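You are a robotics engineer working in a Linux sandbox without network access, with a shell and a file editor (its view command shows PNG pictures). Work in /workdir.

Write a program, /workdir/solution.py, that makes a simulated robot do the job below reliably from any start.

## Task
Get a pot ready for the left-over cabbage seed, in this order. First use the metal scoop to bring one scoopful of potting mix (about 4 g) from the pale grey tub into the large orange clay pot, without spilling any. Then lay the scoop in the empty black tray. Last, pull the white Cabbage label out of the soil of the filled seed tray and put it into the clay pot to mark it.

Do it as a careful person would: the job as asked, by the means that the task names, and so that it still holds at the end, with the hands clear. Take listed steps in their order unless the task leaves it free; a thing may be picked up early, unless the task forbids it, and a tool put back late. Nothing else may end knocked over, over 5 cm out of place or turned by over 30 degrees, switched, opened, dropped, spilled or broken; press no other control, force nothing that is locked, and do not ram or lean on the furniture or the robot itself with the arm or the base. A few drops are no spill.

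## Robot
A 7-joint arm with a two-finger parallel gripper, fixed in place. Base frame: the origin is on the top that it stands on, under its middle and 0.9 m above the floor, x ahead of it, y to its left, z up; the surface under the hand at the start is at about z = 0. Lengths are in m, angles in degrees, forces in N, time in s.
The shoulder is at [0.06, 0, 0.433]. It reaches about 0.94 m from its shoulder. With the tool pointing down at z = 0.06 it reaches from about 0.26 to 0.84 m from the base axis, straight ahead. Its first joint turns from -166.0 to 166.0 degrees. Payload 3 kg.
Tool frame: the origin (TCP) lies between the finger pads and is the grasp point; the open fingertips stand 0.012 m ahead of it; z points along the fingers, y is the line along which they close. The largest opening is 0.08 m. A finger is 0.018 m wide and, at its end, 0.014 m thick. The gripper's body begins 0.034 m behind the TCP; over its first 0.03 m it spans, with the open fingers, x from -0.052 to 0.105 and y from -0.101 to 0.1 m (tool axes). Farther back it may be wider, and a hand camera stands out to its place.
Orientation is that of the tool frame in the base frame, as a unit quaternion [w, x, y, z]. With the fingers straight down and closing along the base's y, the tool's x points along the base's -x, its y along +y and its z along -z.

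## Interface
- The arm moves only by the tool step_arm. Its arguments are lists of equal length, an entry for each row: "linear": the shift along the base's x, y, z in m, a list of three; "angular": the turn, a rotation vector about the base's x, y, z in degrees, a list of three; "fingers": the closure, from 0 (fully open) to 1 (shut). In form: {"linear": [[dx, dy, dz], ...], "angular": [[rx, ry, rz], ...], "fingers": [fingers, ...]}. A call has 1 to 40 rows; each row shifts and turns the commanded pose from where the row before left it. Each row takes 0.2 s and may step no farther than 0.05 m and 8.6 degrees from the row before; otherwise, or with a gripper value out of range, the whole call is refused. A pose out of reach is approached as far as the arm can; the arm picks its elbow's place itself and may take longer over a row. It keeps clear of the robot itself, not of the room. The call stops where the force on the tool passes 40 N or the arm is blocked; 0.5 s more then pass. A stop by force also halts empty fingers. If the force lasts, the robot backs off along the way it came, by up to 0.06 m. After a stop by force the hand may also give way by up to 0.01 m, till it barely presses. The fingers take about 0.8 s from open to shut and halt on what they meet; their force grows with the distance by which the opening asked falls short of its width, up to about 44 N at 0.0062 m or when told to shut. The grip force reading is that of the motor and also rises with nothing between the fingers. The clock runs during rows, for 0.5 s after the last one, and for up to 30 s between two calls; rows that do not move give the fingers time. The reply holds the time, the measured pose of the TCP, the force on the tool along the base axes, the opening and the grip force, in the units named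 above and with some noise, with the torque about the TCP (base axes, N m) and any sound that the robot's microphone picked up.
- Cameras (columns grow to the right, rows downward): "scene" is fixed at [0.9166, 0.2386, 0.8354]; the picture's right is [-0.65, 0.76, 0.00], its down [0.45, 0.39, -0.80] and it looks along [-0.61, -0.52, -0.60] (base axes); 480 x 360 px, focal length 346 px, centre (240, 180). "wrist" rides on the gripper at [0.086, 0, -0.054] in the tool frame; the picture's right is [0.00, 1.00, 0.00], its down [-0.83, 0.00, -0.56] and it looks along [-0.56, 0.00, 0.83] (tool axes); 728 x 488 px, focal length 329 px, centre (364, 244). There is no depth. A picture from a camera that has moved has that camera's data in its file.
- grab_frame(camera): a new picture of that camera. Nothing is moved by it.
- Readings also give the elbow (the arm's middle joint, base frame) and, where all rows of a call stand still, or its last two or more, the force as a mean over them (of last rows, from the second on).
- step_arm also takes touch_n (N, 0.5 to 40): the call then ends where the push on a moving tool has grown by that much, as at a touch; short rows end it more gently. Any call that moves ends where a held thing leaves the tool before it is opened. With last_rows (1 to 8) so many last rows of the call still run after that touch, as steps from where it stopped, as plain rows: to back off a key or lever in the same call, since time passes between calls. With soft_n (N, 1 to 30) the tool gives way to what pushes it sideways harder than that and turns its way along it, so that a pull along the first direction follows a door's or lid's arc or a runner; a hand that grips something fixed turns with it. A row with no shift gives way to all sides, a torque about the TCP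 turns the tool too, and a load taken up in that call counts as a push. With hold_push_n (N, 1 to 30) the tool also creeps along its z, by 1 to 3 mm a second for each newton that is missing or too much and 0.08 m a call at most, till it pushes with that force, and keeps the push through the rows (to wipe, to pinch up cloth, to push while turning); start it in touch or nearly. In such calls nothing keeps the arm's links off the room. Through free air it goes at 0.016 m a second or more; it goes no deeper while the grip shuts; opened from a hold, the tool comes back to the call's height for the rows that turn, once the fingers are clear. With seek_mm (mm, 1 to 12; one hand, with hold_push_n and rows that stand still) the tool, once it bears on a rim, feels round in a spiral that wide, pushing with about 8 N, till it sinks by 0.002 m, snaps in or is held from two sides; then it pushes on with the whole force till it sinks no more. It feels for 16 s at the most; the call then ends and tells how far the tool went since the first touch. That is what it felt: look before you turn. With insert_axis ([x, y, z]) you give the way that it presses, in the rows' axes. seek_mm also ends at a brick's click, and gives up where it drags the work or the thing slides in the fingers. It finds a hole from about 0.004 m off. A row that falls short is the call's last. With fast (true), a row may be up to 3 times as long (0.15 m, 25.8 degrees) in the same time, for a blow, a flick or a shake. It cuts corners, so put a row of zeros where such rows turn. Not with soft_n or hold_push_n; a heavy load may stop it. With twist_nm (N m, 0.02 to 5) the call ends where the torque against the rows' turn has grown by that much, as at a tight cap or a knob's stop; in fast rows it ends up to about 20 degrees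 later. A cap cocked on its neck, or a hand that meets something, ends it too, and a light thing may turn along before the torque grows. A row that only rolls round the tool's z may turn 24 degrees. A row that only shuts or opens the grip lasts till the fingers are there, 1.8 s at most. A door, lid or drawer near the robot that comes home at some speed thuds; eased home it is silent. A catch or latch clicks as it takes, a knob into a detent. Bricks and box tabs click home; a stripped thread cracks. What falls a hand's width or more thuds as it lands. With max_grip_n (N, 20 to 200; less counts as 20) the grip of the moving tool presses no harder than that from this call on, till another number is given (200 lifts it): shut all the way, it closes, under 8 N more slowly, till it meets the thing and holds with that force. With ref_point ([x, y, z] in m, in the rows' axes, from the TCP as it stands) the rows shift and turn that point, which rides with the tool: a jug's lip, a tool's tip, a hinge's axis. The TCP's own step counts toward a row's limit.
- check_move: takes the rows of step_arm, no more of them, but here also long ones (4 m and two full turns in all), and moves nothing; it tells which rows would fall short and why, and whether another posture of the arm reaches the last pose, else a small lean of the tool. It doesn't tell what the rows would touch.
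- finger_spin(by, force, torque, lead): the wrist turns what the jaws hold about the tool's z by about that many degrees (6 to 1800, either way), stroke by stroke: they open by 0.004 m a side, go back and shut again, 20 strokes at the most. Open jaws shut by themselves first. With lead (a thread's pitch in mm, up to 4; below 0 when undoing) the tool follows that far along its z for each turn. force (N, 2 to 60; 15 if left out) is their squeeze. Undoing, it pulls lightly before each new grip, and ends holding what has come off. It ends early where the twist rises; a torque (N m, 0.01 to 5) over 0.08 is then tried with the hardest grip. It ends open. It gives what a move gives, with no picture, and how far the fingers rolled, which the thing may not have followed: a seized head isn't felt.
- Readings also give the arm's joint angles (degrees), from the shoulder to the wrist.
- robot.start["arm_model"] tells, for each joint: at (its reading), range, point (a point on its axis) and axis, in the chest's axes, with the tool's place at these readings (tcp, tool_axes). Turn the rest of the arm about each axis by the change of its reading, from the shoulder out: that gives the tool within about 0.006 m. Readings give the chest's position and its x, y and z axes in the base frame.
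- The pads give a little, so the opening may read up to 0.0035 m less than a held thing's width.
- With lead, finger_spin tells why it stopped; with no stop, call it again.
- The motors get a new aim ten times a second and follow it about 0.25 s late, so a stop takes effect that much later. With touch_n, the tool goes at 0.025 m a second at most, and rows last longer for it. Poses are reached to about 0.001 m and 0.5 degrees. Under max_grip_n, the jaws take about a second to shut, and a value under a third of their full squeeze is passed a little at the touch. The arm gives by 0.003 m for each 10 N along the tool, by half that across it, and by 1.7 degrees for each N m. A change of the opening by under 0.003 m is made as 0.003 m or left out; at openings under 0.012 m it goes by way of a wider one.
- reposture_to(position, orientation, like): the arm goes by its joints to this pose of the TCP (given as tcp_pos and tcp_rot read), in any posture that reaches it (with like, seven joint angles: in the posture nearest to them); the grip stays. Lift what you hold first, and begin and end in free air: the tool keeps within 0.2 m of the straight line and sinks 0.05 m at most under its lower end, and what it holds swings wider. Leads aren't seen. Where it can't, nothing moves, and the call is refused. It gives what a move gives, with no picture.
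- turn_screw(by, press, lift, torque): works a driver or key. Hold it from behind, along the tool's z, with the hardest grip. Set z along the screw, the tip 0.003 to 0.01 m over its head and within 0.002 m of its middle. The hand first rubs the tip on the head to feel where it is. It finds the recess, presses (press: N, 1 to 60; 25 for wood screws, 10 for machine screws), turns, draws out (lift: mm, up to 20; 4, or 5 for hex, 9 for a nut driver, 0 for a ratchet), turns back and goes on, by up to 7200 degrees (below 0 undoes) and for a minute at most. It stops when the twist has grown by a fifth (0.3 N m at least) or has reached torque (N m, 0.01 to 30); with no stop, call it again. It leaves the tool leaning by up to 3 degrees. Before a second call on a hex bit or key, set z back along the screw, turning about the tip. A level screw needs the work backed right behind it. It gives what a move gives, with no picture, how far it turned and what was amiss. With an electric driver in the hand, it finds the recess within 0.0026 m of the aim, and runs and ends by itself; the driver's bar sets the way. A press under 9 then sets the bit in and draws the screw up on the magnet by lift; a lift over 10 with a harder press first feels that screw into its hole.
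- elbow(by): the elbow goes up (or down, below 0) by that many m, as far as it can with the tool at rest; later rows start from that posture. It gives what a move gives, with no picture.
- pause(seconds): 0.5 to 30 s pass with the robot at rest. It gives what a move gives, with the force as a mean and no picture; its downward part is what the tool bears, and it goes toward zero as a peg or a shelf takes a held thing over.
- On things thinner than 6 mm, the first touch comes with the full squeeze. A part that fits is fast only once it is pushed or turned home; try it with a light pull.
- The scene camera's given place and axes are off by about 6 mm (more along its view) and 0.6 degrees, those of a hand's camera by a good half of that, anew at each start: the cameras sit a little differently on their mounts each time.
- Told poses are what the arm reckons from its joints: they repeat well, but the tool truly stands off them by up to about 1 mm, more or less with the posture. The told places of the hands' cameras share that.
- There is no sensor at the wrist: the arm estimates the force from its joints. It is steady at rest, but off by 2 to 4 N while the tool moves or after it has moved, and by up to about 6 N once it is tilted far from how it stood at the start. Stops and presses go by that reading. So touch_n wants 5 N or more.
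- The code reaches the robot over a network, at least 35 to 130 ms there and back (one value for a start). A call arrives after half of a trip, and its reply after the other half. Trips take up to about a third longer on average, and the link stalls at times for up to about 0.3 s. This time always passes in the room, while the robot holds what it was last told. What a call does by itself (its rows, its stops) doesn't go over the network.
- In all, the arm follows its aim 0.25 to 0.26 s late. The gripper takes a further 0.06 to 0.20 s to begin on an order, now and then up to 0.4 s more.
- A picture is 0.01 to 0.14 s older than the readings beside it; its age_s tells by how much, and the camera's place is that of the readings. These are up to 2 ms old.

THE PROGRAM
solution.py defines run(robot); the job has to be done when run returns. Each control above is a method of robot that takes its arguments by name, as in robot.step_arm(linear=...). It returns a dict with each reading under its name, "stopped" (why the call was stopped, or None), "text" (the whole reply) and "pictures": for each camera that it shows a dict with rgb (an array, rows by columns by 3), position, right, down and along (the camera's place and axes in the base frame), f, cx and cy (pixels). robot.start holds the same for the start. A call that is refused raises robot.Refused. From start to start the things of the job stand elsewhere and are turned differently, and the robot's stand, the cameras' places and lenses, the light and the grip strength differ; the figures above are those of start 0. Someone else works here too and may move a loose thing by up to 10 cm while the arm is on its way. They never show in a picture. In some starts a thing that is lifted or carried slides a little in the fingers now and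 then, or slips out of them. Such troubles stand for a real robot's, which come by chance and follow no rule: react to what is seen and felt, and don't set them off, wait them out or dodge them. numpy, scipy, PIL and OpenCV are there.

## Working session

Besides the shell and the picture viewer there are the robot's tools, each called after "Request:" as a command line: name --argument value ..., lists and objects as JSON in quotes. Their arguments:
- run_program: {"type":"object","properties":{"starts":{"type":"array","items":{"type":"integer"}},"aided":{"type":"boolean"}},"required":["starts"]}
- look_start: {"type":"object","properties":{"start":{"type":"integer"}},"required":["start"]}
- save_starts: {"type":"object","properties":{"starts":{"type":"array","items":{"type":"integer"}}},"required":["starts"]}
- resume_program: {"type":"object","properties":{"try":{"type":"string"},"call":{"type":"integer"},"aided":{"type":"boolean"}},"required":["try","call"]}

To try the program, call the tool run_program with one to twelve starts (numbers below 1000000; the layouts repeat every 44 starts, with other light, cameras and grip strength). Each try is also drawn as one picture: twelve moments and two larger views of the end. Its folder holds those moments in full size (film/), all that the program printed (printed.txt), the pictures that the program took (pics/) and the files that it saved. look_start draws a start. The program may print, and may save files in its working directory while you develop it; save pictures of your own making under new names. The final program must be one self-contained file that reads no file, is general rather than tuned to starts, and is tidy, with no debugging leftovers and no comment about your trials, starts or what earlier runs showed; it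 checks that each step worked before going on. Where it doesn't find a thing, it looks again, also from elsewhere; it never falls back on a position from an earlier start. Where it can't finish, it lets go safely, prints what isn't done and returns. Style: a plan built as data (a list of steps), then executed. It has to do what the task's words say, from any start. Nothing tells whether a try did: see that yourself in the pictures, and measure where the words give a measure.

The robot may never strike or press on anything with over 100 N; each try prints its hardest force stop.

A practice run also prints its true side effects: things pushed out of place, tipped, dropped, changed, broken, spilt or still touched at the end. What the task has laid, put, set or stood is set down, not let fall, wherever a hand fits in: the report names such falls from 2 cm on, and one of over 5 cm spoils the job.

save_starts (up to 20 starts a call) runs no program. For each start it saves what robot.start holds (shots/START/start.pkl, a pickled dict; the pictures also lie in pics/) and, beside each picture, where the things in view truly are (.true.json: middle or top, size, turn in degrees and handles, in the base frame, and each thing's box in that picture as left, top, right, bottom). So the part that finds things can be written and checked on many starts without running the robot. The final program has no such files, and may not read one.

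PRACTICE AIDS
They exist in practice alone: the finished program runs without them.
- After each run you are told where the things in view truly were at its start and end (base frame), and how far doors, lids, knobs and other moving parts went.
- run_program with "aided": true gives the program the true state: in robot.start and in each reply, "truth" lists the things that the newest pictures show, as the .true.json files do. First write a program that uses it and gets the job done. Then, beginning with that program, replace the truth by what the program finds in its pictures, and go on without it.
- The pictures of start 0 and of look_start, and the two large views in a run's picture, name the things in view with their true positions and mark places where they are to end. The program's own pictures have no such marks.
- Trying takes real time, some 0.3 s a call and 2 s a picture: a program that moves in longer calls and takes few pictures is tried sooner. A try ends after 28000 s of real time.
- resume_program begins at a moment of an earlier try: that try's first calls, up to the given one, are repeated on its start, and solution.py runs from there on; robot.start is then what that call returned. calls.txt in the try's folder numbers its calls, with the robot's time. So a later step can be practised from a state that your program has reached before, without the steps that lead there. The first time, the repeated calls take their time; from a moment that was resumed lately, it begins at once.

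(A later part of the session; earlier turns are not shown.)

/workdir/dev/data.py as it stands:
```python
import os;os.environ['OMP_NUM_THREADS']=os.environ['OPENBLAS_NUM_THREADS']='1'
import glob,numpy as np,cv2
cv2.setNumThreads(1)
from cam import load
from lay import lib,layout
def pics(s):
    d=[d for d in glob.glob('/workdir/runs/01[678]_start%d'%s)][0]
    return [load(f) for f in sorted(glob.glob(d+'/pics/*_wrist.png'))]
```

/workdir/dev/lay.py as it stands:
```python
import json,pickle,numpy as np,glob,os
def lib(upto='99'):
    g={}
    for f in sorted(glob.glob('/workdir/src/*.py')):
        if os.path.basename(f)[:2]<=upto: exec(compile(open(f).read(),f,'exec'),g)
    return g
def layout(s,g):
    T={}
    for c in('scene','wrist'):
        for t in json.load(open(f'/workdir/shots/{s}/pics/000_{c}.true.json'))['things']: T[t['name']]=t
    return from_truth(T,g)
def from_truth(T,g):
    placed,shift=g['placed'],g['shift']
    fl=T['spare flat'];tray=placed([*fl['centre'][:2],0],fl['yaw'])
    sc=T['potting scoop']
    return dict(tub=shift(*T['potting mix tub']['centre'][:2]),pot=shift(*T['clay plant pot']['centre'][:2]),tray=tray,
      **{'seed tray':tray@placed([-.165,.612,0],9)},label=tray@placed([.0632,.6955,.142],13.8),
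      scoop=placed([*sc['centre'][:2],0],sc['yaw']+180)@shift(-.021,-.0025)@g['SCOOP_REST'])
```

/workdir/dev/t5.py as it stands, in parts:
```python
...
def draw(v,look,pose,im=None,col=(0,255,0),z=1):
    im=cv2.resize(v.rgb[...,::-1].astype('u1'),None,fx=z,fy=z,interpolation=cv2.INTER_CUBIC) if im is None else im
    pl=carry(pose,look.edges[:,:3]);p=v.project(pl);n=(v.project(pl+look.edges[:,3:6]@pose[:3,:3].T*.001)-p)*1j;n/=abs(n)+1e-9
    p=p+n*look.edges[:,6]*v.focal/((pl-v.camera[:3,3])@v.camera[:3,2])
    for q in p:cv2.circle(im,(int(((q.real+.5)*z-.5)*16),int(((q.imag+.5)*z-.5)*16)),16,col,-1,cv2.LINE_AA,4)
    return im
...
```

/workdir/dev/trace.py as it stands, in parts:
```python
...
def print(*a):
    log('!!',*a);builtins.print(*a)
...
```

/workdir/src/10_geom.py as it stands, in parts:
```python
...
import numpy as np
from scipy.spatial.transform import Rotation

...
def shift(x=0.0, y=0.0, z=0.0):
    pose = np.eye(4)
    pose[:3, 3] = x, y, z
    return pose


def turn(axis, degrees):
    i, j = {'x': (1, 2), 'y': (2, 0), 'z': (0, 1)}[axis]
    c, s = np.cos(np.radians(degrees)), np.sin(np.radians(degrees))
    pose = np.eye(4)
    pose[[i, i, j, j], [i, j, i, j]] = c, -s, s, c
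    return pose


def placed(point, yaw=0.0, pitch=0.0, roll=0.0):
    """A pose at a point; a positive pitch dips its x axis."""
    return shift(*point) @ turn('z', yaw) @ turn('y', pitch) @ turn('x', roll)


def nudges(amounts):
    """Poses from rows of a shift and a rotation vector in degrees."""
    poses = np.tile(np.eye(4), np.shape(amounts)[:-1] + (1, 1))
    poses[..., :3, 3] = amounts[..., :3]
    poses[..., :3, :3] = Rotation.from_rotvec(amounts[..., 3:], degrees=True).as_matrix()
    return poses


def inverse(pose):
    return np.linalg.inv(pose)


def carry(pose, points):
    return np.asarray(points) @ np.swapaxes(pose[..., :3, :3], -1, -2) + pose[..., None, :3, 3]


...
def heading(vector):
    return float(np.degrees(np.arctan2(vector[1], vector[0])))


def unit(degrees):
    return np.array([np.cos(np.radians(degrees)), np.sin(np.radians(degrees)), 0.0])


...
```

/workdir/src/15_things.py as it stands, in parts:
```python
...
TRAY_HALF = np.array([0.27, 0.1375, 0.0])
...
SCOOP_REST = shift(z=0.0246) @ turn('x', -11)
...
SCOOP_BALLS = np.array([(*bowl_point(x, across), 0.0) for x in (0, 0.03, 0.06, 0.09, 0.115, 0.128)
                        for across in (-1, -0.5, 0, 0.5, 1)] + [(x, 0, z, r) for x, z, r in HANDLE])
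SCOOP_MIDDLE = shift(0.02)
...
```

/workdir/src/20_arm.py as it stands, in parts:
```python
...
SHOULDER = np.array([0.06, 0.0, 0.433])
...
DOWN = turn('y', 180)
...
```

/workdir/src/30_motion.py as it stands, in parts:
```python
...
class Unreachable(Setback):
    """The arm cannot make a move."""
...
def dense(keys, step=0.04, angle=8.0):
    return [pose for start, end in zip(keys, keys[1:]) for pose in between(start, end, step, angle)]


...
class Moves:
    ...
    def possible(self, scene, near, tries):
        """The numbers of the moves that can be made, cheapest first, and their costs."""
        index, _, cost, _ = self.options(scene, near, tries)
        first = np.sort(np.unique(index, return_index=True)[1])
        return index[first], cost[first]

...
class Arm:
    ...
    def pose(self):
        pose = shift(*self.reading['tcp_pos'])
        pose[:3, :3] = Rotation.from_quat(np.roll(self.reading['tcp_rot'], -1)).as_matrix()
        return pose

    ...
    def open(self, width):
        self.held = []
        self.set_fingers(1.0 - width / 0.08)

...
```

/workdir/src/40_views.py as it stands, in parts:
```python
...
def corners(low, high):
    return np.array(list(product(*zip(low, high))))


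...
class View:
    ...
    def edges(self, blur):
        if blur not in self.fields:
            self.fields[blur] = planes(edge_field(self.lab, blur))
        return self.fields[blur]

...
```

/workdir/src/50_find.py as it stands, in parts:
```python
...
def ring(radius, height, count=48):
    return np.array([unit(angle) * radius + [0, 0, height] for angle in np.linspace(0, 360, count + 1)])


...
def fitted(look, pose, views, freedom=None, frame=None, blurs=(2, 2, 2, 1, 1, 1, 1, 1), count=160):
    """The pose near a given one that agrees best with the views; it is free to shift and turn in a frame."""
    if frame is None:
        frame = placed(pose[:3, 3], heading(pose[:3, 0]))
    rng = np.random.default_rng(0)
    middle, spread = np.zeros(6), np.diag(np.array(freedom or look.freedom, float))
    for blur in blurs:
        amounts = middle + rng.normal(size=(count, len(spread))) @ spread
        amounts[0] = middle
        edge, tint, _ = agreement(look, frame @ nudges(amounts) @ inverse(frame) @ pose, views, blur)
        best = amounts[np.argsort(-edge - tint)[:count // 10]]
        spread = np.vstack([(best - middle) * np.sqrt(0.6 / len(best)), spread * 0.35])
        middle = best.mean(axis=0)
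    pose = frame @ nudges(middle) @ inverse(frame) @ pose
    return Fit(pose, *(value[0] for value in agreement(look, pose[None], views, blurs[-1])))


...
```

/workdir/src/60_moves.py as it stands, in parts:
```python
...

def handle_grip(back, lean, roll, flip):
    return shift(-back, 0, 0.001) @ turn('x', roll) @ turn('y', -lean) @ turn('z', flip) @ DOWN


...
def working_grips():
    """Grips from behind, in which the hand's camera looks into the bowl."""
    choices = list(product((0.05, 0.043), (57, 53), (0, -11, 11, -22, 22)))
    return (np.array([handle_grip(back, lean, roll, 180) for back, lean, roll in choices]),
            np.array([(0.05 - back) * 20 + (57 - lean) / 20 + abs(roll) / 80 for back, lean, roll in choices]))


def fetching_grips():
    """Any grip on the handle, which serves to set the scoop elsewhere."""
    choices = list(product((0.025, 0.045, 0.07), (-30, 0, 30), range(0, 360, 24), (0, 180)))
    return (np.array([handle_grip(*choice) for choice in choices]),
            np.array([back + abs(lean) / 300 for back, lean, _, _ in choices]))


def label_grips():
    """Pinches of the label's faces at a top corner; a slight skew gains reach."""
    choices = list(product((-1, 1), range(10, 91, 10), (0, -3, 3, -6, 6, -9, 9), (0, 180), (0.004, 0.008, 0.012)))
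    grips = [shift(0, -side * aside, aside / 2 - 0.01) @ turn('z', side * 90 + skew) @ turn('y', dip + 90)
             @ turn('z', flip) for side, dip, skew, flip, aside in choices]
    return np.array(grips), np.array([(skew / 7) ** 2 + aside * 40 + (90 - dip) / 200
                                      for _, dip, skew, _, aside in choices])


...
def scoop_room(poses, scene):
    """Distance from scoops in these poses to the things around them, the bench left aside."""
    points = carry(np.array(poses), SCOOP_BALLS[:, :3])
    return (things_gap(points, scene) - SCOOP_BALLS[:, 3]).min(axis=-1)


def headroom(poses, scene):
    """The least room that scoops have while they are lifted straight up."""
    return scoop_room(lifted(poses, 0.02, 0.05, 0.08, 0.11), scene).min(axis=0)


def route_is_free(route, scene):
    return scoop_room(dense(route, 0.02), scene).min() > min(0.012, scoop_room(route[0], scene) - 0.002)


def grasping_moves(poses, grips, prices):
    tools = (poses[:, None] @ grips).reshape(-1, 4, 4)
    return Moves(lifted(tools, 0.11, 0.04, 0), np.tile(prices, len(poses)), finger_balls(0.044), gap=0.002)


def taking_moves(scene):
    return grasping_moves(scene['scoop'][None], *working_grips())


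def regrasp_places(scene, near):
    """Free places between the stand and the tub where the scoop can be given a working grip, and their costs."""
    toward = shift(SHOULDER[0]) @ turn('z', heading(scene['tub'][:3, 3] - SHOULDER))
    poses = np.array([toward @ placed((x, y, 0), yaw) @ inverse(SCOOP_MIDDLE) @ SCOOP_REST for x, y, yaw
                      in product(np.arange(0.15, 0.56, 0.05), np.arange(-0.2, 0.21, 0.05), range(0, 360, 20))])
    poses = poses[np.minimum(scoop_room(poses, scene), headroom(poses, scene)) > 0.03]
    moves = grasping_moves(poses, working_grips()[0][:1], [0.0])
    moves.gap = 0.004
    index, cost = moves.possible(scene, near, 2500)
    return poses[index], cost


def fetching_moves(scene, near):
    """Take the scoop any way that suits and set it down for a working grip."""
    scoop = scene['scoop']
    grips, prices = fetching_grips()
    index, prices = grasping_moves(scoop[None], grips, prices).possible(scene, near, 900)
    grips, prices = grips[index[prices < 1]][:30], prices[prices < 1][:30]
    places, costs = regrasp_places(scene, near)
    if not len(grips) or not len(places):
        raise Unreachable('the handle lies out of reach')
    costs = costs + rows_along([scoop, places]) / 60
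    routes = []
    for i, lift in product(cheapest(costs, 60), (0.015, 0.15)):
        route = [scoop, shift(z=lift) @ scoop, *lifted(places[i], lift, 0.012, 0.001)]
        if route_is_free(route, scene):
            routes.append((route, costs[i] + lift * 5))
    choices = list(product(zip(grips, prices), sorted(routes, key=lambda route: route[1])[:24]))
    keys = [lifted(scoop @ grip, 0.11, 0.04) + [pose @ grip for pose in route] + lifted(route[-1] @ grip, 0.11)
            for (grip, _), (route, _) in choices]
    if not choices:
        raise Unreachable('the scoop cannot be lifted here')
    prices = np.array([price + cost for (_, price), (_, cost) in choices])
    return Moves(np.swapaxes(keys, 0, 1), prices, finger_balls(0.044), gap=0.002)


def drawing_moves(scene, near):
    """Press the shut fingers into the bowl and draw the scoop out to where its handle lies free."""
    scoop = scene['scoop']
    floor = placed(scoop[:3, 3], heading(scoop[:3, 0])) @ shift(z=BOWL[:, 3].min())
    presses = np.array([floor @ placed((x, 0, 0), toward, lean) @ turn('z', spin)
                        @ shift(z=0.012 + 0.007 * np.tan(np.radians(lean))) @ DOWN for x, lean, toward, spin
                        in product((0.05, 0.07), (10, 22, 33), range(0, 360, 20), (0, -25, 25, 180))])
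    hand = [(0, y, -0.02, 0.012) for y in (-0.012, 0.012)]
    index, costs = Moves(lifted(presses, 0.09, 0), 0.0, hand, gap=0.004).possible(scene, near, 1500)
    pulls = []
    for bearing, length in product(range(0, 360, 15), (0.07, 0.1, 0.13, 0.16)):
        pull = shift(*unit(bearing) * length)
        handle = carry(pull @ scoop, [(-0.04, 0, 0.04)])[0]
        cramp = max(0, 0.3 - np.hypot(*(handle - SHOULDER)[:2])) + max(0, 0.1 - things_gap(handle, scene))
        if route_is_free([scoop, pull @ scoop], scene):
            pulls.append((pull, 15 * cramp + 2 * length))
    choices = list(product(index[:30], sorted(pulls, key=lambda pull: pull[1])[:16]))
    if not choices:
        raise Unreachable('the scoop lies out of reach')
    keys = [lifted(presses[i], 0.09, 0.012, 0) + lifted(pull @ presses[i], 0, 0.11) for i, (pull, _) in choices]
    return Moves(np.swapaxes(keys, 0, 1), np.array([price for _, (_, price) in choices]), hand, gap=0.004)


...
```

```bash
cd /workdir && cat > dev/ed.py <<'E'
def sub(p,a,b):
    p='/workdir/src/'+p+'.py';s=open(p).read();assert s.count(a)>=1,(p,a);open(p,'w').write(s.replace(a,b))
def cutout(p,a,b,new):
    p='/workdir/src/'+p+'.py';s=open(p).read();i=s.index(a);j=s.index(b,i) if b else len(s);open(p,'w').write(s[:i]+new+s[j:])
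E
cd dev && python - <<'E'
from ed import *
sub('10_geom','from scipy.spatial.transform import Rotation','from scipy.spatial import ConvexHull\nfrom scipy.spatial.transform import Rotation')
sub('10_geom','''def unit(degrees):''','''def levelled(pose):
    return placed(pose[:3, 3], heading(pose[:3, 0]))


def unit(degrees):''')
sub('50_find',"frame = placed(pose[:3, 3], heading(pose[:3, 0]))","frame = levelled(pose)")
sub('60_moves',"floor = placed(scoop[:3, 3], heading(scoop[:3, 0])) @","floor = levelled(scoop) @")
sub('60_moves','''def handle_grip(back, lean, roll, flip):
    return shift(-back, 0, 0.001) @ turn('x', roll) @ turn('y', -lean) @ turn('z', flip) @ DOWN''','''def handle_grip(back, lean, roll, flip, shallow=0.0):
    return shift(-back, 0, 0.001) @ turn('x', roll) @ shift(z=shallow) @ turn('y', -lean) @ turn('z', flip) @ DOWN''')
cutout('60_moves','def fetching_grips','def label_grips','''def fetching_grips():
    """Any grip on the handle's straight part, which serves to set the scoop elsewhere."""
    choices = list(product((0.054, 0.068), (-35, -15, 0, 25, 50), range(0, 360, 10), (0, 180), (0, 0.003)))
    return (np.array([handle_grip(*choice) for choice in choices]),
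            np.array([4 * (back - 0.054) + abs(lean) / 300 + 30 * shallow for back, lean, _, _, shallow in choices]))


''')
sub('60_moves','''def route_is_free(route, scene):
    return scoop_room(dense(route, 0.02), scene).min() > min(0.012, scoop_room(route[0], scene) - 0.002)
''','''def on_bench(poses, scene):
    """Whether scoops in these poses lie between things that stand on the bench, and so away from its edges."""
    feet = [ring(0.13, 0), carry(scene['scoop'], SCOOP_BALLS[:, :3])]
    feet += [carry(scene[name], corners(-TRAY_HALF, TRAY_HALF)) for name in ('tray', 'seed tray')]
    sides = ConvexHull(np.vstack(feet)[:, :2]).equations
    bowl = carry(poses, [(0, 0, 0), (0.08, 0, 0)])[..., :2]
    return (bowl @ sides[:, :2].T + sides[:, 2] < 0.001).all(axis=(-1, -2))


def route_is_free(route, scene):
    poses = np.array(dense(route, 0.02))
    room = scoop_room(poses, scene).min()
    return on_bench(poses, scene).all() and room > min(0.012, scoop_room(route[0], scene) - 0.002)
''')
sub('60_moves',"    poses = poses[np.minimum(scoop_room(poses, scene), headroom(poses, scene)) > 0.03]","    poses = poses[on_bench(poses, scene) & (np.minimum(scoop_room(poses, scene), headroom(poses, scene)) > 0.03)]")
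E
cat > t19.py <<'E'
from data import *
import sys,time
from multiprocessing import Pool
g=lib('60');globals().update(g)
J=np.array([0,-20,0,140,0,60,0.])
def one(s):
    sc=layout(s,g);o='%2d'%s
    for i in range(5):
        t=time.time();c=taking_moves(sc).possible(sc,J,900)[1]
        if headroom(sc['scoop'],sc)>.008 and (c<1).any():return o+' take %d %.2f'%((c<1).sum(),c[0])
        try:
            m=fetching_moves(sc,J);idx,c=m.possible(sc,J,900)
            if not len(idx):raise Unreachable('x')
            k=m[idx[0]];G=inverse(sc['scoop'])@k[2];sc['scoop']=k[-2]@inverse(G)
            o+=' fetch(n%d c%.2f lift%.2f %.0fs)'%(len(idx),c[0],k[3][2,3]-k[2][2,3],time.time()-t)
        except Unreachable as e:
            try:
                m=drawing_moves(sc,J);idx,c=m.possible(sc,J,900)
                if not len(idx):raise Unreachable('y')
            except Unreachable as e:return o+' STUCK '+str(e)
            k=m[idx[0]];d=k[3][:3,3]-k[2][:3,3];sc['scoop']=shift(*d)@sc['scoop'];o+=' draw(n%d c%.2f b%.0f l%.2f)'%(len(idx),c[0],heading(d),np.linalg.norm(d))
    return o+' FAIL'
if __name__=='__main__':
  with Pool(2) as p:
    for r in p.imap(one,[int(a) for a in sys.argv[1:]] or range(32)):print(r,flush=True)
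E
time python t19.py
```

```text
 0 take 13 0.29
 1 draw(n196 c0.44 b30 l0.13) fetch(n215 c1.10 lift0.01 2s) take 13 0.41
 2 take 9 0.35
 3 take 7 0.45
 4 fetch(n23 c1.45 lift0.01 2s) take 9 0.46
 5 fetch(n110 c1.55 lift0.01 2s) take 12 0.16
 6 fetch(n206 c0.78 lift0.01 3s) take 12 0.22
 7 draw(n109 c0.51 b45 l0.10) fetch(n275 c0.91 lift0.01 2s) take 14 0.14
 8 draw(n384 c0.56 b0 l0.16) take 12 0.41
 9 fetch(n58 c1.39 lift0.01 2s) take 14 0.14
10 fetch(n89 c1.08 lift0.01 2s) take 13 0.30
11 fetch(n611 c0.70 lift0.01 3s) take 14 0.15
12 take 2 0.63
13 take 5 0.37
14 draw(n234 c0.59 b0 l0.16) fetch(n343 c0.97 lift0.01 3s) take 12 0.21
15 fetch(n680 c1.27 lift0.01 3s) take 14 0.23
16 take 12 0.53
17 take 7 0.46
18 take 10 0.30
19 take 2 0.82
20 fetch(n157 c1.04 lift0.01 2s) take 13 0.20
21 draw(n322 c0.64 b15 l0.16) take 14 0.25
22 take 11 0.31
23 fetch(n393 c0.95 lift0.01 3s) take 14 0.21
24 draw(n175 c1.03 b-15 l0.16) fetch(n424 c1.04 lift0.01 3s) take 14 0.19
25 fetch(n359 c0.70 lift0.01 3s) take 10 0.17
26 fetch(n313 c0.63 lift0.01 3s) take 14 0.16
27 take 11 0.56
28 fetch(n24 c2.81 lift0.15 2s) fetch(n60 c1.67 lift0.01 2s) fetch(n60 c1.67 lift0.01 2s) fetch(n60 c1.67 lift0.02 2s) fetch(n60 c1.67 lift0.02 2s) FAIL
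29 fetch(n34 c1.67 lift0.01 2s) take 10 0.56
30 fetch(n157 c1.21 lift0.01 2s) take 6 0.52
31 fetch(n229 c1.37 lift0.01 2s) take 10 0.28
real	0m35.648s
user	1m8.496s
sys	0m0.545s
```

```bash
cd /workdir/dev && cat > t20.py <<'E'
from t19 import *
sc=layout(28,g)
for k,v in sc.items():print(k,v[:2,3].round(3),round(heading(v[:3,0])))
P,c=regrasp_places(sc,J);print(len(P),c[:10].round(2),[(p[:2,3].round(2),round(heading(p[:3,0]))) for p in P[:5]])
for s in range(32):
    P,c=regrasp_places(layout(s,g),J);print(s,len(P),(c<.6).sum(),end=' | ')
E
python t20.py
```

```text
tub [0.525 0.178] 0
pot [0.863 0.243] 0
tray [ 0.55 -0.11] 0
seed tray [0.385 0.502] 9
label [0.613 0.586] 14
scoop [0.322 0.198] -82
1 [1.02] [(array([0.34, 0.2 ]), 61)]
0 51 45 | 1 9 6 | 2 24 16 | 3 19 13 | 4 3 3 | 5 10 6 | 6 9 6 | 7 9 7 | 8 42 40 | 9 20 13 | 10 3 3 | 11 67 53 | 12 123 107 | 13 26 25 | 14 48 37 | 15 60 47 | 16 43 36 | 17 10 6 | 18 9 6 | 19 28 22 | 20 7 5 | 21 60 48 | 22 2 2 | 23 18 13 | 24 70 55 | 25 71 56 | 26 35 27 | 27 53 41 | 28 1 0 | 29 18 13 | 30 11 8 | 31 65 50 | 
```

```bash
cd /workdir/dev && python - <<'E'
from ed import *
cutout('60_moves','def regrasp_places','def fetching_moves','''def regrasp_places(scene, near):
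    """Free places between the stand and the tub where the scoop can be given a working grip, and their costs."""
    toward = shift(SHOULDER[0]) @ turn('z', heading(scene['tub'][:3, 3] - SHOULDER))
    spots = np.random.default_rng(0).uniform([0.15, -0.25, 0, 0, 0, -180], [0.6, 0.25, 0, 0, 0, 180], (12000, 6))
    poses = toward @ nudges(spots) @ inverse(SCOOP_MIDDLE) @ SCOOP_REST
    poses = poses[on_bench(poses, scene) & (scoop_room(poses, scene) > 0.02)][:1200]
    room = headroom(poses, scene)
    poses, room = poses[room > 0.02], room[room > 0.02]
    moves = grasping_moves(poses, working_grips()[0][:1], [0.0])
    index, cost = replace(moves, gap=0.004).possible(scene, near, 2500)
    return poses[index[cost < 0.6]], (cost + np.exp(-room[index] / 0.02))[cost < 0.6]


''')
E
python t20.py | tail -2; time python t19.py | grep -v '^.. take'
```

```text
7 [0.38 0.41 0.49 0.65 0.54 0.6  0.43] [(array([0.25, 0.13]), -113), (array([0.27, 0.14]), -117), (array([0.27, 0.17]), -126), (array([0.26, 0.1 ]), -123), (array([ 0.47, -0.1 ]), -179)]
0 220 198 | 1 49 39 | 2 60 52 | 3 48 40 | 4 33 30 | 5 35 27 | 6 47 33 | 7 47 41 | 8 182 168 | 9 42 38 | 10 8 7 | 11 136 123 | 12 291 267 | 13 132 120 | 14 107 88 | 15 244 224 | 16 168 151 | 17 41 35 | 18 40 33 | 19 77 63 | 20 33 25 | 21 201 179 | 22 14 8 | 23 49 42 | 24 137 123 | 25 153 129 | 26 125 106 | 27 216 205 | 28 7 6 | 29 48 41 | 30 44 37 | 31 137 120 |  1 draw(n196 c0.44 b30 l0.13) fetch(n209 c1.22 lift0.01 3s) take 6 0.50
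 4 fetch(n14 c1.16 lift0.01 2s) take 8 0.38
 5 fetch(n142 c1.60 lift0.01 3s) take 6 0.49
 6 fetch(n317 c0.92 lift0.01 3s) take 14 0.21
 7 draw(n109 c0.51 b45 l0.10) fetch(n473 c0.99 lift0.01 3s) take 14 0.17
 8 draw(n384 c0.56 b0 l0.16) take 12 0.41
 9 fetch(n83 c1.51 lift0.01 2s) take 14 0.14
10 fetch(n245 c1.13 lift0.01 2s) take 8 0.28
11 fetch(n662 c0.75 lift0.01 3s) take 14 0.15
14 draw(n234 c0.59 b0 l0.16) fetch(n391 c1.07 lift0.01 3s) take 14 0.24
15 fetch(n593 c1.22 lift0.01 3s) take 14 0.20
20 fetch(n262 c1.14 lift0.01 3s) take 14 0.13
21 draw(n322 c0.64 b15 l0.16) take 14 0.25
23 fetch(n342 c1.07 lift0.01 3s) take 14 0.23
24 draw(n175 c1.03 b-15 l0.16) fetch(n378 c1.09 lift0.01 3s) take 14 0.15
25 fetch(n484 c0.73 lift0.01 3s) take 12 0.16
26 fetch(n511 c0.66 lift0.01 3s) take 14 0.15
28 fetch(n232 c1.10 lift0.01 2s) take 14 0.16
29 fetch(n26 c1.68 lift0.01 2s) take 8 0.47
30 fetch(n256 c1.26 lift0.01 3s) take 7 0.50
31 fetch(n214 c1.54 lift0.01 2s) take 14 0.22
real	0m34.846s
user	1m7.274s
sys	0m0.629s
```

```bash
cd /workdir && ls && wc -l src/* && cat build.sh && cat src/10_geom.py src/15_things.py src/20_arm.py
```

```text
build.sh
dev
pics
runs
sheet.py
shots
solution.py
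src
start0
tab.py
z.py
   85 src/10_geom.py
   41 src/15_things.py
  141 src/20_arm.py
  228 src/30_motion.py
   87 src/40_views.py
  255 src/50_find.py
  207 src/60_moves.py
  401 src/70_job.py
 1445 total
#!/bin/bash
cd /workdir; cat src/[1-7]*.py > solution.py; for f in "$@"; do cat dev/$f.py >> solution.py; done
from collections import Counter
from contextlib import suppress
from dataclasses import dataclass, field, replace
from itertools import product

import cv2
import numpy as np
from scipy.spatial import ConvexHull
from scipy.spatial.transform import Rotation


# ---------------------------------------------------------------- poses (4 x 4 matrices)

def shift(x=0.0, y=0.0, z=0.0):
    pose = np.eye(4)
    pose[:3, 3] = x, y, z
    return pose


def turn(axis, degrees):
    i, j = {'x': (1, 2), 'y': (2, 0), 'z': (0, 1)}[axis]
    c, s = np.cos(np.radians(degrees)), np.sin(np.radians(degrees))
    pose = np.eye(4)
    pose[[i, i, j, j], [i, j, i, j]] = c, -s, s, c
    return pose


def placed(point, yaw=0.0, pitch=0.0, roll=0.0):
    """A pose at a point; a positive pitch dips its x axis."""
    return shift(*point) @ turn('z', yaw) @ turn('y', pitch) @ turn('x', roll)


def nudges(amounts):
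    """Poses from rows of a shift and a rotation vector in degrees."""
    poses = np.tile(np.eye(4), np.shape(amounts)[:-1] + (1, 1))
    poses[..., :3, 3] = amounts[..., :3]
    poses[..., :3, :3] = Rotation.from_rotvec(amounts[..., 3:], degrees=True).as_matrix()
    return poses


def inverse(pose):
    return np.linalg.inv(pose)


def carry(pose, points):
    return np.asarray(points) @ np.swapaxes(pose[..., :3, :3], -1, -2) + pose[..., None, :3, 3]


def difference(start, end):
    """Shift and rotation vector (radians) from one pose, or stack of poses, to another."""
    spin = end[..., :3, :3] @ np.swapaxes(start[..., :3, :3], -1, -2)
    return end[..., :3, 3] - start[..., :3, 3], Rotation.from_matrix(spin).as_rotvec()


def between(start, end, step=0.03, angle=7.0):
    """Evenly spaced poses after start, up to and with end; works on stacks too."""
    start, end = np.broadcast_arrays(start, end)
    line, spin = difference(start, end)
    count = int(np.ceil(max(np.linalg.norm(line, axis=-1).max() / step,
                            np.degrees(np.linalg.norm(spin, axis=-1).max()) / angle, 1e-3)))
    poses = []
    for part in np.arange(1, count + 1) / count:
        pose = start.copy()
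        pose[..., :3, 3] += line * part
        pose[..., :3, :3] = Rotation.from_rotvec(spin * part).as_matrix() @ start[..., :3, :3]
        poses.append(pose)
    return poses


def heading(vector):
    return float(np.degrees(np.arctan2(vector[1], vector[0])))


def levelled(pose):
    return placed(pose[:3, 3], heading(pose[:3, 0]))


def unit(degrees):
    return np.array([np.cos(np.radians(degrees)), np.sin(np.radians(degrees)), 0.0])


def wrap(degrees):
    return (degrees + 180.0) % 360.0 - 180.0


# ---------------------------------------------------------------- the things of the job (m)

VESSELS = {'tub': dict(rim=0.078, foot=0.055, height=0.112, wall=0.0012),
           'pot': dict(rim=0.078, foot=0.048, height=0.14, wall=0.008),
           'green pot': dict(rim=0.042, foot=0.03, height=0.089, wall=0.003)}
TRAY_HALF = np.array([0.27, 0.1375, 0.0])
TRAY_FLOOR, TRAY_HEIGHT, SEED_TRAY_HEIGHT = 0.006, 0.057, 0.082

GRAIN_WIDTH = 0.0055
MIX_PER_AREA = 6450.0  # grams of spread mix to a square metre of what its dark grains hide

# The scoop's frame lies where the handle joins the bowl: x to the lip, z out of the bowl.
SCOOP_REST = shift(z=0.0246) @ turn('x', -11)
SCOOP_LIP = np.array([0.13, 0.0, -0.0175])
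BOWL = np.array([  # x, half width, height of the rim, height of the keel
    (0.0, 0.0353, 0.0083, -0.023), (0.03, 0.0368, 0.0089, -0.0235), (0.06, 0.0377, 0.0096, -0.0235),
    (0.08, 0.0375, 0.0081, -0.0235), (0.095, 0.0365, 0.0046, -0.0235), (0.108, 0.0337, -0.0006, -0.023),
    (0.119, 0.0267, -0.007, -0.0215), (0.127, 0.0169, -0.0121, -0.019), (0.13, 0.004, -0.017, -0.0175)])
HANDLE = np.array([  # x, height of the axis, radius
    (-0.003, -0.002, 0.0079), (-0.0216, -0.001, 0.0076), (-0.0324, -0.0005, 0.0089), (-0.043, 0.0, 0.0101),
    (-0.053, 0.0005, 0.0108), (-0.068, 0.0015, 0.0111), (-0.078, 0.002, 0.0106)])


def bowl_point(x, across):
    """Points of the bowl's skin; across runs from -1 at the right rim to 1 at the left."""
    width, rim, keel = (np.interp(x, BOWL[:, 0], BOWL[:, i]) for i in (1, 2, 3))
    sweep = 2 * np.arctan2(rim - keel, width)
    radius = width / np.sin(sweep)
    return np.stack(np.broadcast_arrays(x, radius * np.sin(sweep * across),
                                        keel + radius * (1 - np.cos(sweep * across))), axis=-1)


SCOOP_BALLS = np.array([(*bowl_point(x, across), 0.0) for x in (0, 0.03, 0.06, 0.09, 0.115, 0.128)
                        for across in (-1, -0.5, 0, 0.5, 1)] + [(x, 0, z, r) for x, z, r in HANDLE])
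SCOOP_MIDDLE = shift(0.02)

# The label's frame lies in the middle of its top edge: x out of its face, z along it and up.
LABEL_TOP = 0.142
LABEL_BALLS = np.array([(0, y, z, 0.001) for y in (-0.012, 0.012) for z in np.linspace(0, -0.1, 6)])


# ---------------------------------------------------------------- the arm's shape and kinematics

SHOULDER = np.array([0.06, 0.0, 0.433])
LINKS = [shift(*SHOULDER), turn('x', -90), turn('x', 90) @ shift(z=0.316), shift(0.0825) @ turn('x', 90),
         shift(-0.0825) @ turn('x', -90) @ shift(z=0.384), turn('x', 90), shift(0.088) @ turn('x', 90)]
FLANGE_TO_TOOL = shift(z=0.207) @ turn('z', 135)
JOINT_SIGN = np.array([1, 1, 1, -1, 1, -1, 1])
JOINT_ZERO = np.array([0, 0, 0, 0, 0, 180, 45])
JOINT_LOW = np.array([-164, -99, -164, 27, -164, -33, -209])
JOINT_HIGH = np.array([164, 99, 164, 174, 164, 179, 119])
DOWN = turn('y', 180)
HAND_CAMERA = shift(0.0862, 0, -0.0542) @ turn('y', -34.2) @ turn('z', 90)

# Balls (x, y, z, radius) that cover the links, by the index of the link's frame; 7 is the tool.
ARM_BALLS = {
    3: [(0, 0, -0.04, 0.06), (0, 0, 0.05, 0.06), (-0.08, 0.095, 0, 0.06)],
    4: [(0, 0.03, 0, 0.052), (0, 0.082, 0, 0.05), (0, 0, -0.22, 0.058), (0, 0.052, -0.17, 0.045),
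        (0, 0.085, -0.11, 0.035), (0, 0.09, -0.06, 0.038)],
    5: [(0, 0, 0.009, 0.052), (0.088, 0.035, 0, 0.048), (0.088, -0.015, 0, 0.048)],
    6: [(0, 0, 0.07, 0.046), (0.025, 0.045, 0.082, 0.025), (0.045, 0.025, 0.082, 0.025),
        (0.042, 0.06, 0.085, 0.02), (0.06, 0.042, 0.085, 0.02)],
    7: [(0, y, z, r) for y in (-0.078, -0.047, -0.016, 0.016, 0.047, 0.078)
        for z, r in ((-0.056, 0.024), (-0.08, 0.028))]
       + [(0.092, 0, -0.063, 0.023), (0.06, 0, -0.085, 0.012), (-0.038, 0, -0.066, 0.02),
          (-0.038, 0, -0.088, 0.02)],
}


def frames(joints):
    """Frames of the seven links and the tool for a stack of postures (degrees)."""
    angle = np.radians(joints * JOINT_SIGN + JOINT_ZERO)
    spin = np.tile(np.eye(4), angle.shape + (1, 1))
    spin[..., 0, 0] = spin[..., 1, 1] = np.cos(angle)
    spin[..., 1, 0] = np.sin(angle)
    spin[..., 0, 1] = -np.sin(angle)
    chain = [LINKS[0] @ spin[:, 0]]
    for i in range(1, 7):
        chain.append(chain[-1] @ LINKS[i] @ spin[:, i])
    return np.stack(chain + [chain[-1] @ FLANGE_TO_TOOL], axis=1)


def follow(joints, goals, rounds):
    """Postures that reach the goals by least joint motion, as the arm does, and their misses (m)."""
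    for left in range(rounds, -1, -1):
        chain = frames(joints)
        error = np.concatenate(difference(chain[:, 7], goals), axis=1)
        if not left:
            return joints, np.linalg.norm(error * [1, 1, 1, 0.2, 0.2, 0.2], axis=1)
        axes = chain[:, :7, :3, 2] * JOINT_SIGN[:, None]
        rates = np.concatenate([np.cross(axes, chain[:, 7:, :3, 3] - chain[:, :7, :3, 3]), axes], axis=2)
        square = np.swapaxes(rates, 1, 2) @ rates + 2e-5 * np.eye(6)
        step = np.degrees(rates @ np.linalg.solve(square, error[..., None]))[..., 0]
        step /= np.maximum(1, np.abs(step).max(axis=1, keepdims=True) / 25)
        joints = np.clip(joints + step, JOINT_LOW, JOINT_HIGH)


def postures(goals, tries, near):
    """Several postures for each goal, one of them sought from near: the goals' indices and the postures."""
    index = np.repeat(np.arange(len(goals)), tries)
    rng = np.random.default_rng(0)
    seeds = rng.uniform([-50, -20, -70, 50, -120, -20, -200], [50, 80, 70, 160, 120, 130, 110], (len(index), 7))
    seeds[:, 0] += np.degrees(np.arctan2(goals[index, 1, 3], goals[index, 0, 3] - SHOULDER[0]))
    seeds[::tries] = near
    joints, miss = follow(np.clip(seeds, JOINT_LOW, JOINT_HIGH), goals[index], 22)
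    return index[miss < 5e-4], joints[miss < 5e-4]


def joint_room(joints):
    return np.minimum(joints - JOINT_LOW, JOINT_HIGH - joints).min(axis=1)


def finger_balls(opening):
    y = opening / 2
    return [(0, side * (y + out), z, r) for side in (-1, 1)
            for out, z, r in ((0.007, 0.003, 0.009), (0.012, -0.02, 0.012))]


# ---------------------------------------------------------------- room for the arm

def box_gap(points, pose, half):
    over = np.abs((points - pose[:3, 3]) @ pose[:3, :3]) - half
    return np.linalg.norm(np.maximum(over, 0), axis=-1) + np.minimum(over.max(axis=-1), 0)


def rod_gap(points, start, end, radius):
    along = np.asarray(end) - start
    part = np.clip(((points - start) * along).sum(-1) / (along * along).sum(-1), 0, 1)
    return np.linalg.norm(points - start - part[..., None] * along, axis=-1) - radius


def vessel_gap(points, pose, shape):
    flat = np.stack([np.linalg.norm(points[..., :2] - pose[:2, 3], axis=-1), points[..., 2]], axis=-1)
    wall = shape['wall'] / 2
    return rod_gap(flat, np.array([shape['foot'] - wall, 0]),
                   [shape['rim'] - wall, shape['height'] - wall], wall)


def stand_gap(points):
    return np.minimum.reduce([
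        box_gap(points, shift(-0.022, 0.045, 0.085), [0.173, 0.172, 0.016]),
        rod_gap(points, np.array([0, 0, 0.0]), [0, 0, 0.02], 0.13),
        rod_gap(points, np.array([-0.16, 0.165, 0.1]), [-0.16, 0.165, 1.4], 0.04),
        rod_gap(points, np.array([0.06, 0, 0.1]), [0.06, 0, 0.16], 0.078),
        rod_gap(points, np.array([0.06, 0, 0.16]), SHOULDER, 0.066)])


def things_gap(points, scene):
    """Distance from points to the stand and the things whose places are known."""
    gaps = [stand_gap(points)]
    gaps += [vessel_gap(points, scene[name], shape) for name, shape in VESSELS.items() if name in scene]
    if 'seed tray' in scene:
        gaps.append(box_gap(points, scene['seed tray'], TRAY_HALF + [0, 0, SEED_TRAY_HEIGHT]))
    if 'tray' in scene:
        outside = box_gap(points, scene['tray'], TRAY_HALF + [0, 0, TRAY_HEIGHT])
        hollow = box_gap(points, scene['tray'], TRAY_HALF + [-0.025, -0.025, 9])
        gaps.append(np.maximum(outside, -hollow))
    return np.minimum.reduce(gaps)


def room_gap(points, scene):
    return np.minimum(points[..., 2], things_gap(points, scene))


def clearance(joints, scene, extra=()):
    """Least distance from the arm, and from extra balls in the tool frame, to anything else."""
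    chain = frames(joints)
    least = np.full(len(joints), np.inf)
    for link, balls in ARM_BALLS.items():
        balls = np.array(list(balls) + list(extra if link == 7 else ()))
        points = carry(chain[:, link], balls[:, :3])
        gap = room_gap(points, scene)
        if link >= 5:
            across = chain[:, 1, None, :3, 2] * 0.07
            gap = np.minimum.reduce([gap, rod_gap(points, SHOULDER - across, SHOULDER + across, 0.065),
                                     rod_gap(points, SHOULDER, chain[:, 2, None, :3, 3], 0.065)])
        if link == 7:
            gap = np.minimum(gap, rod_gap(points, chain[:, 3, None, :3, 3], chain[:, 4, None, :3, 3], 0.045))
        least = np.minimum(least, (gap - balls[:, 3]).min(axis=1))
    return least
```

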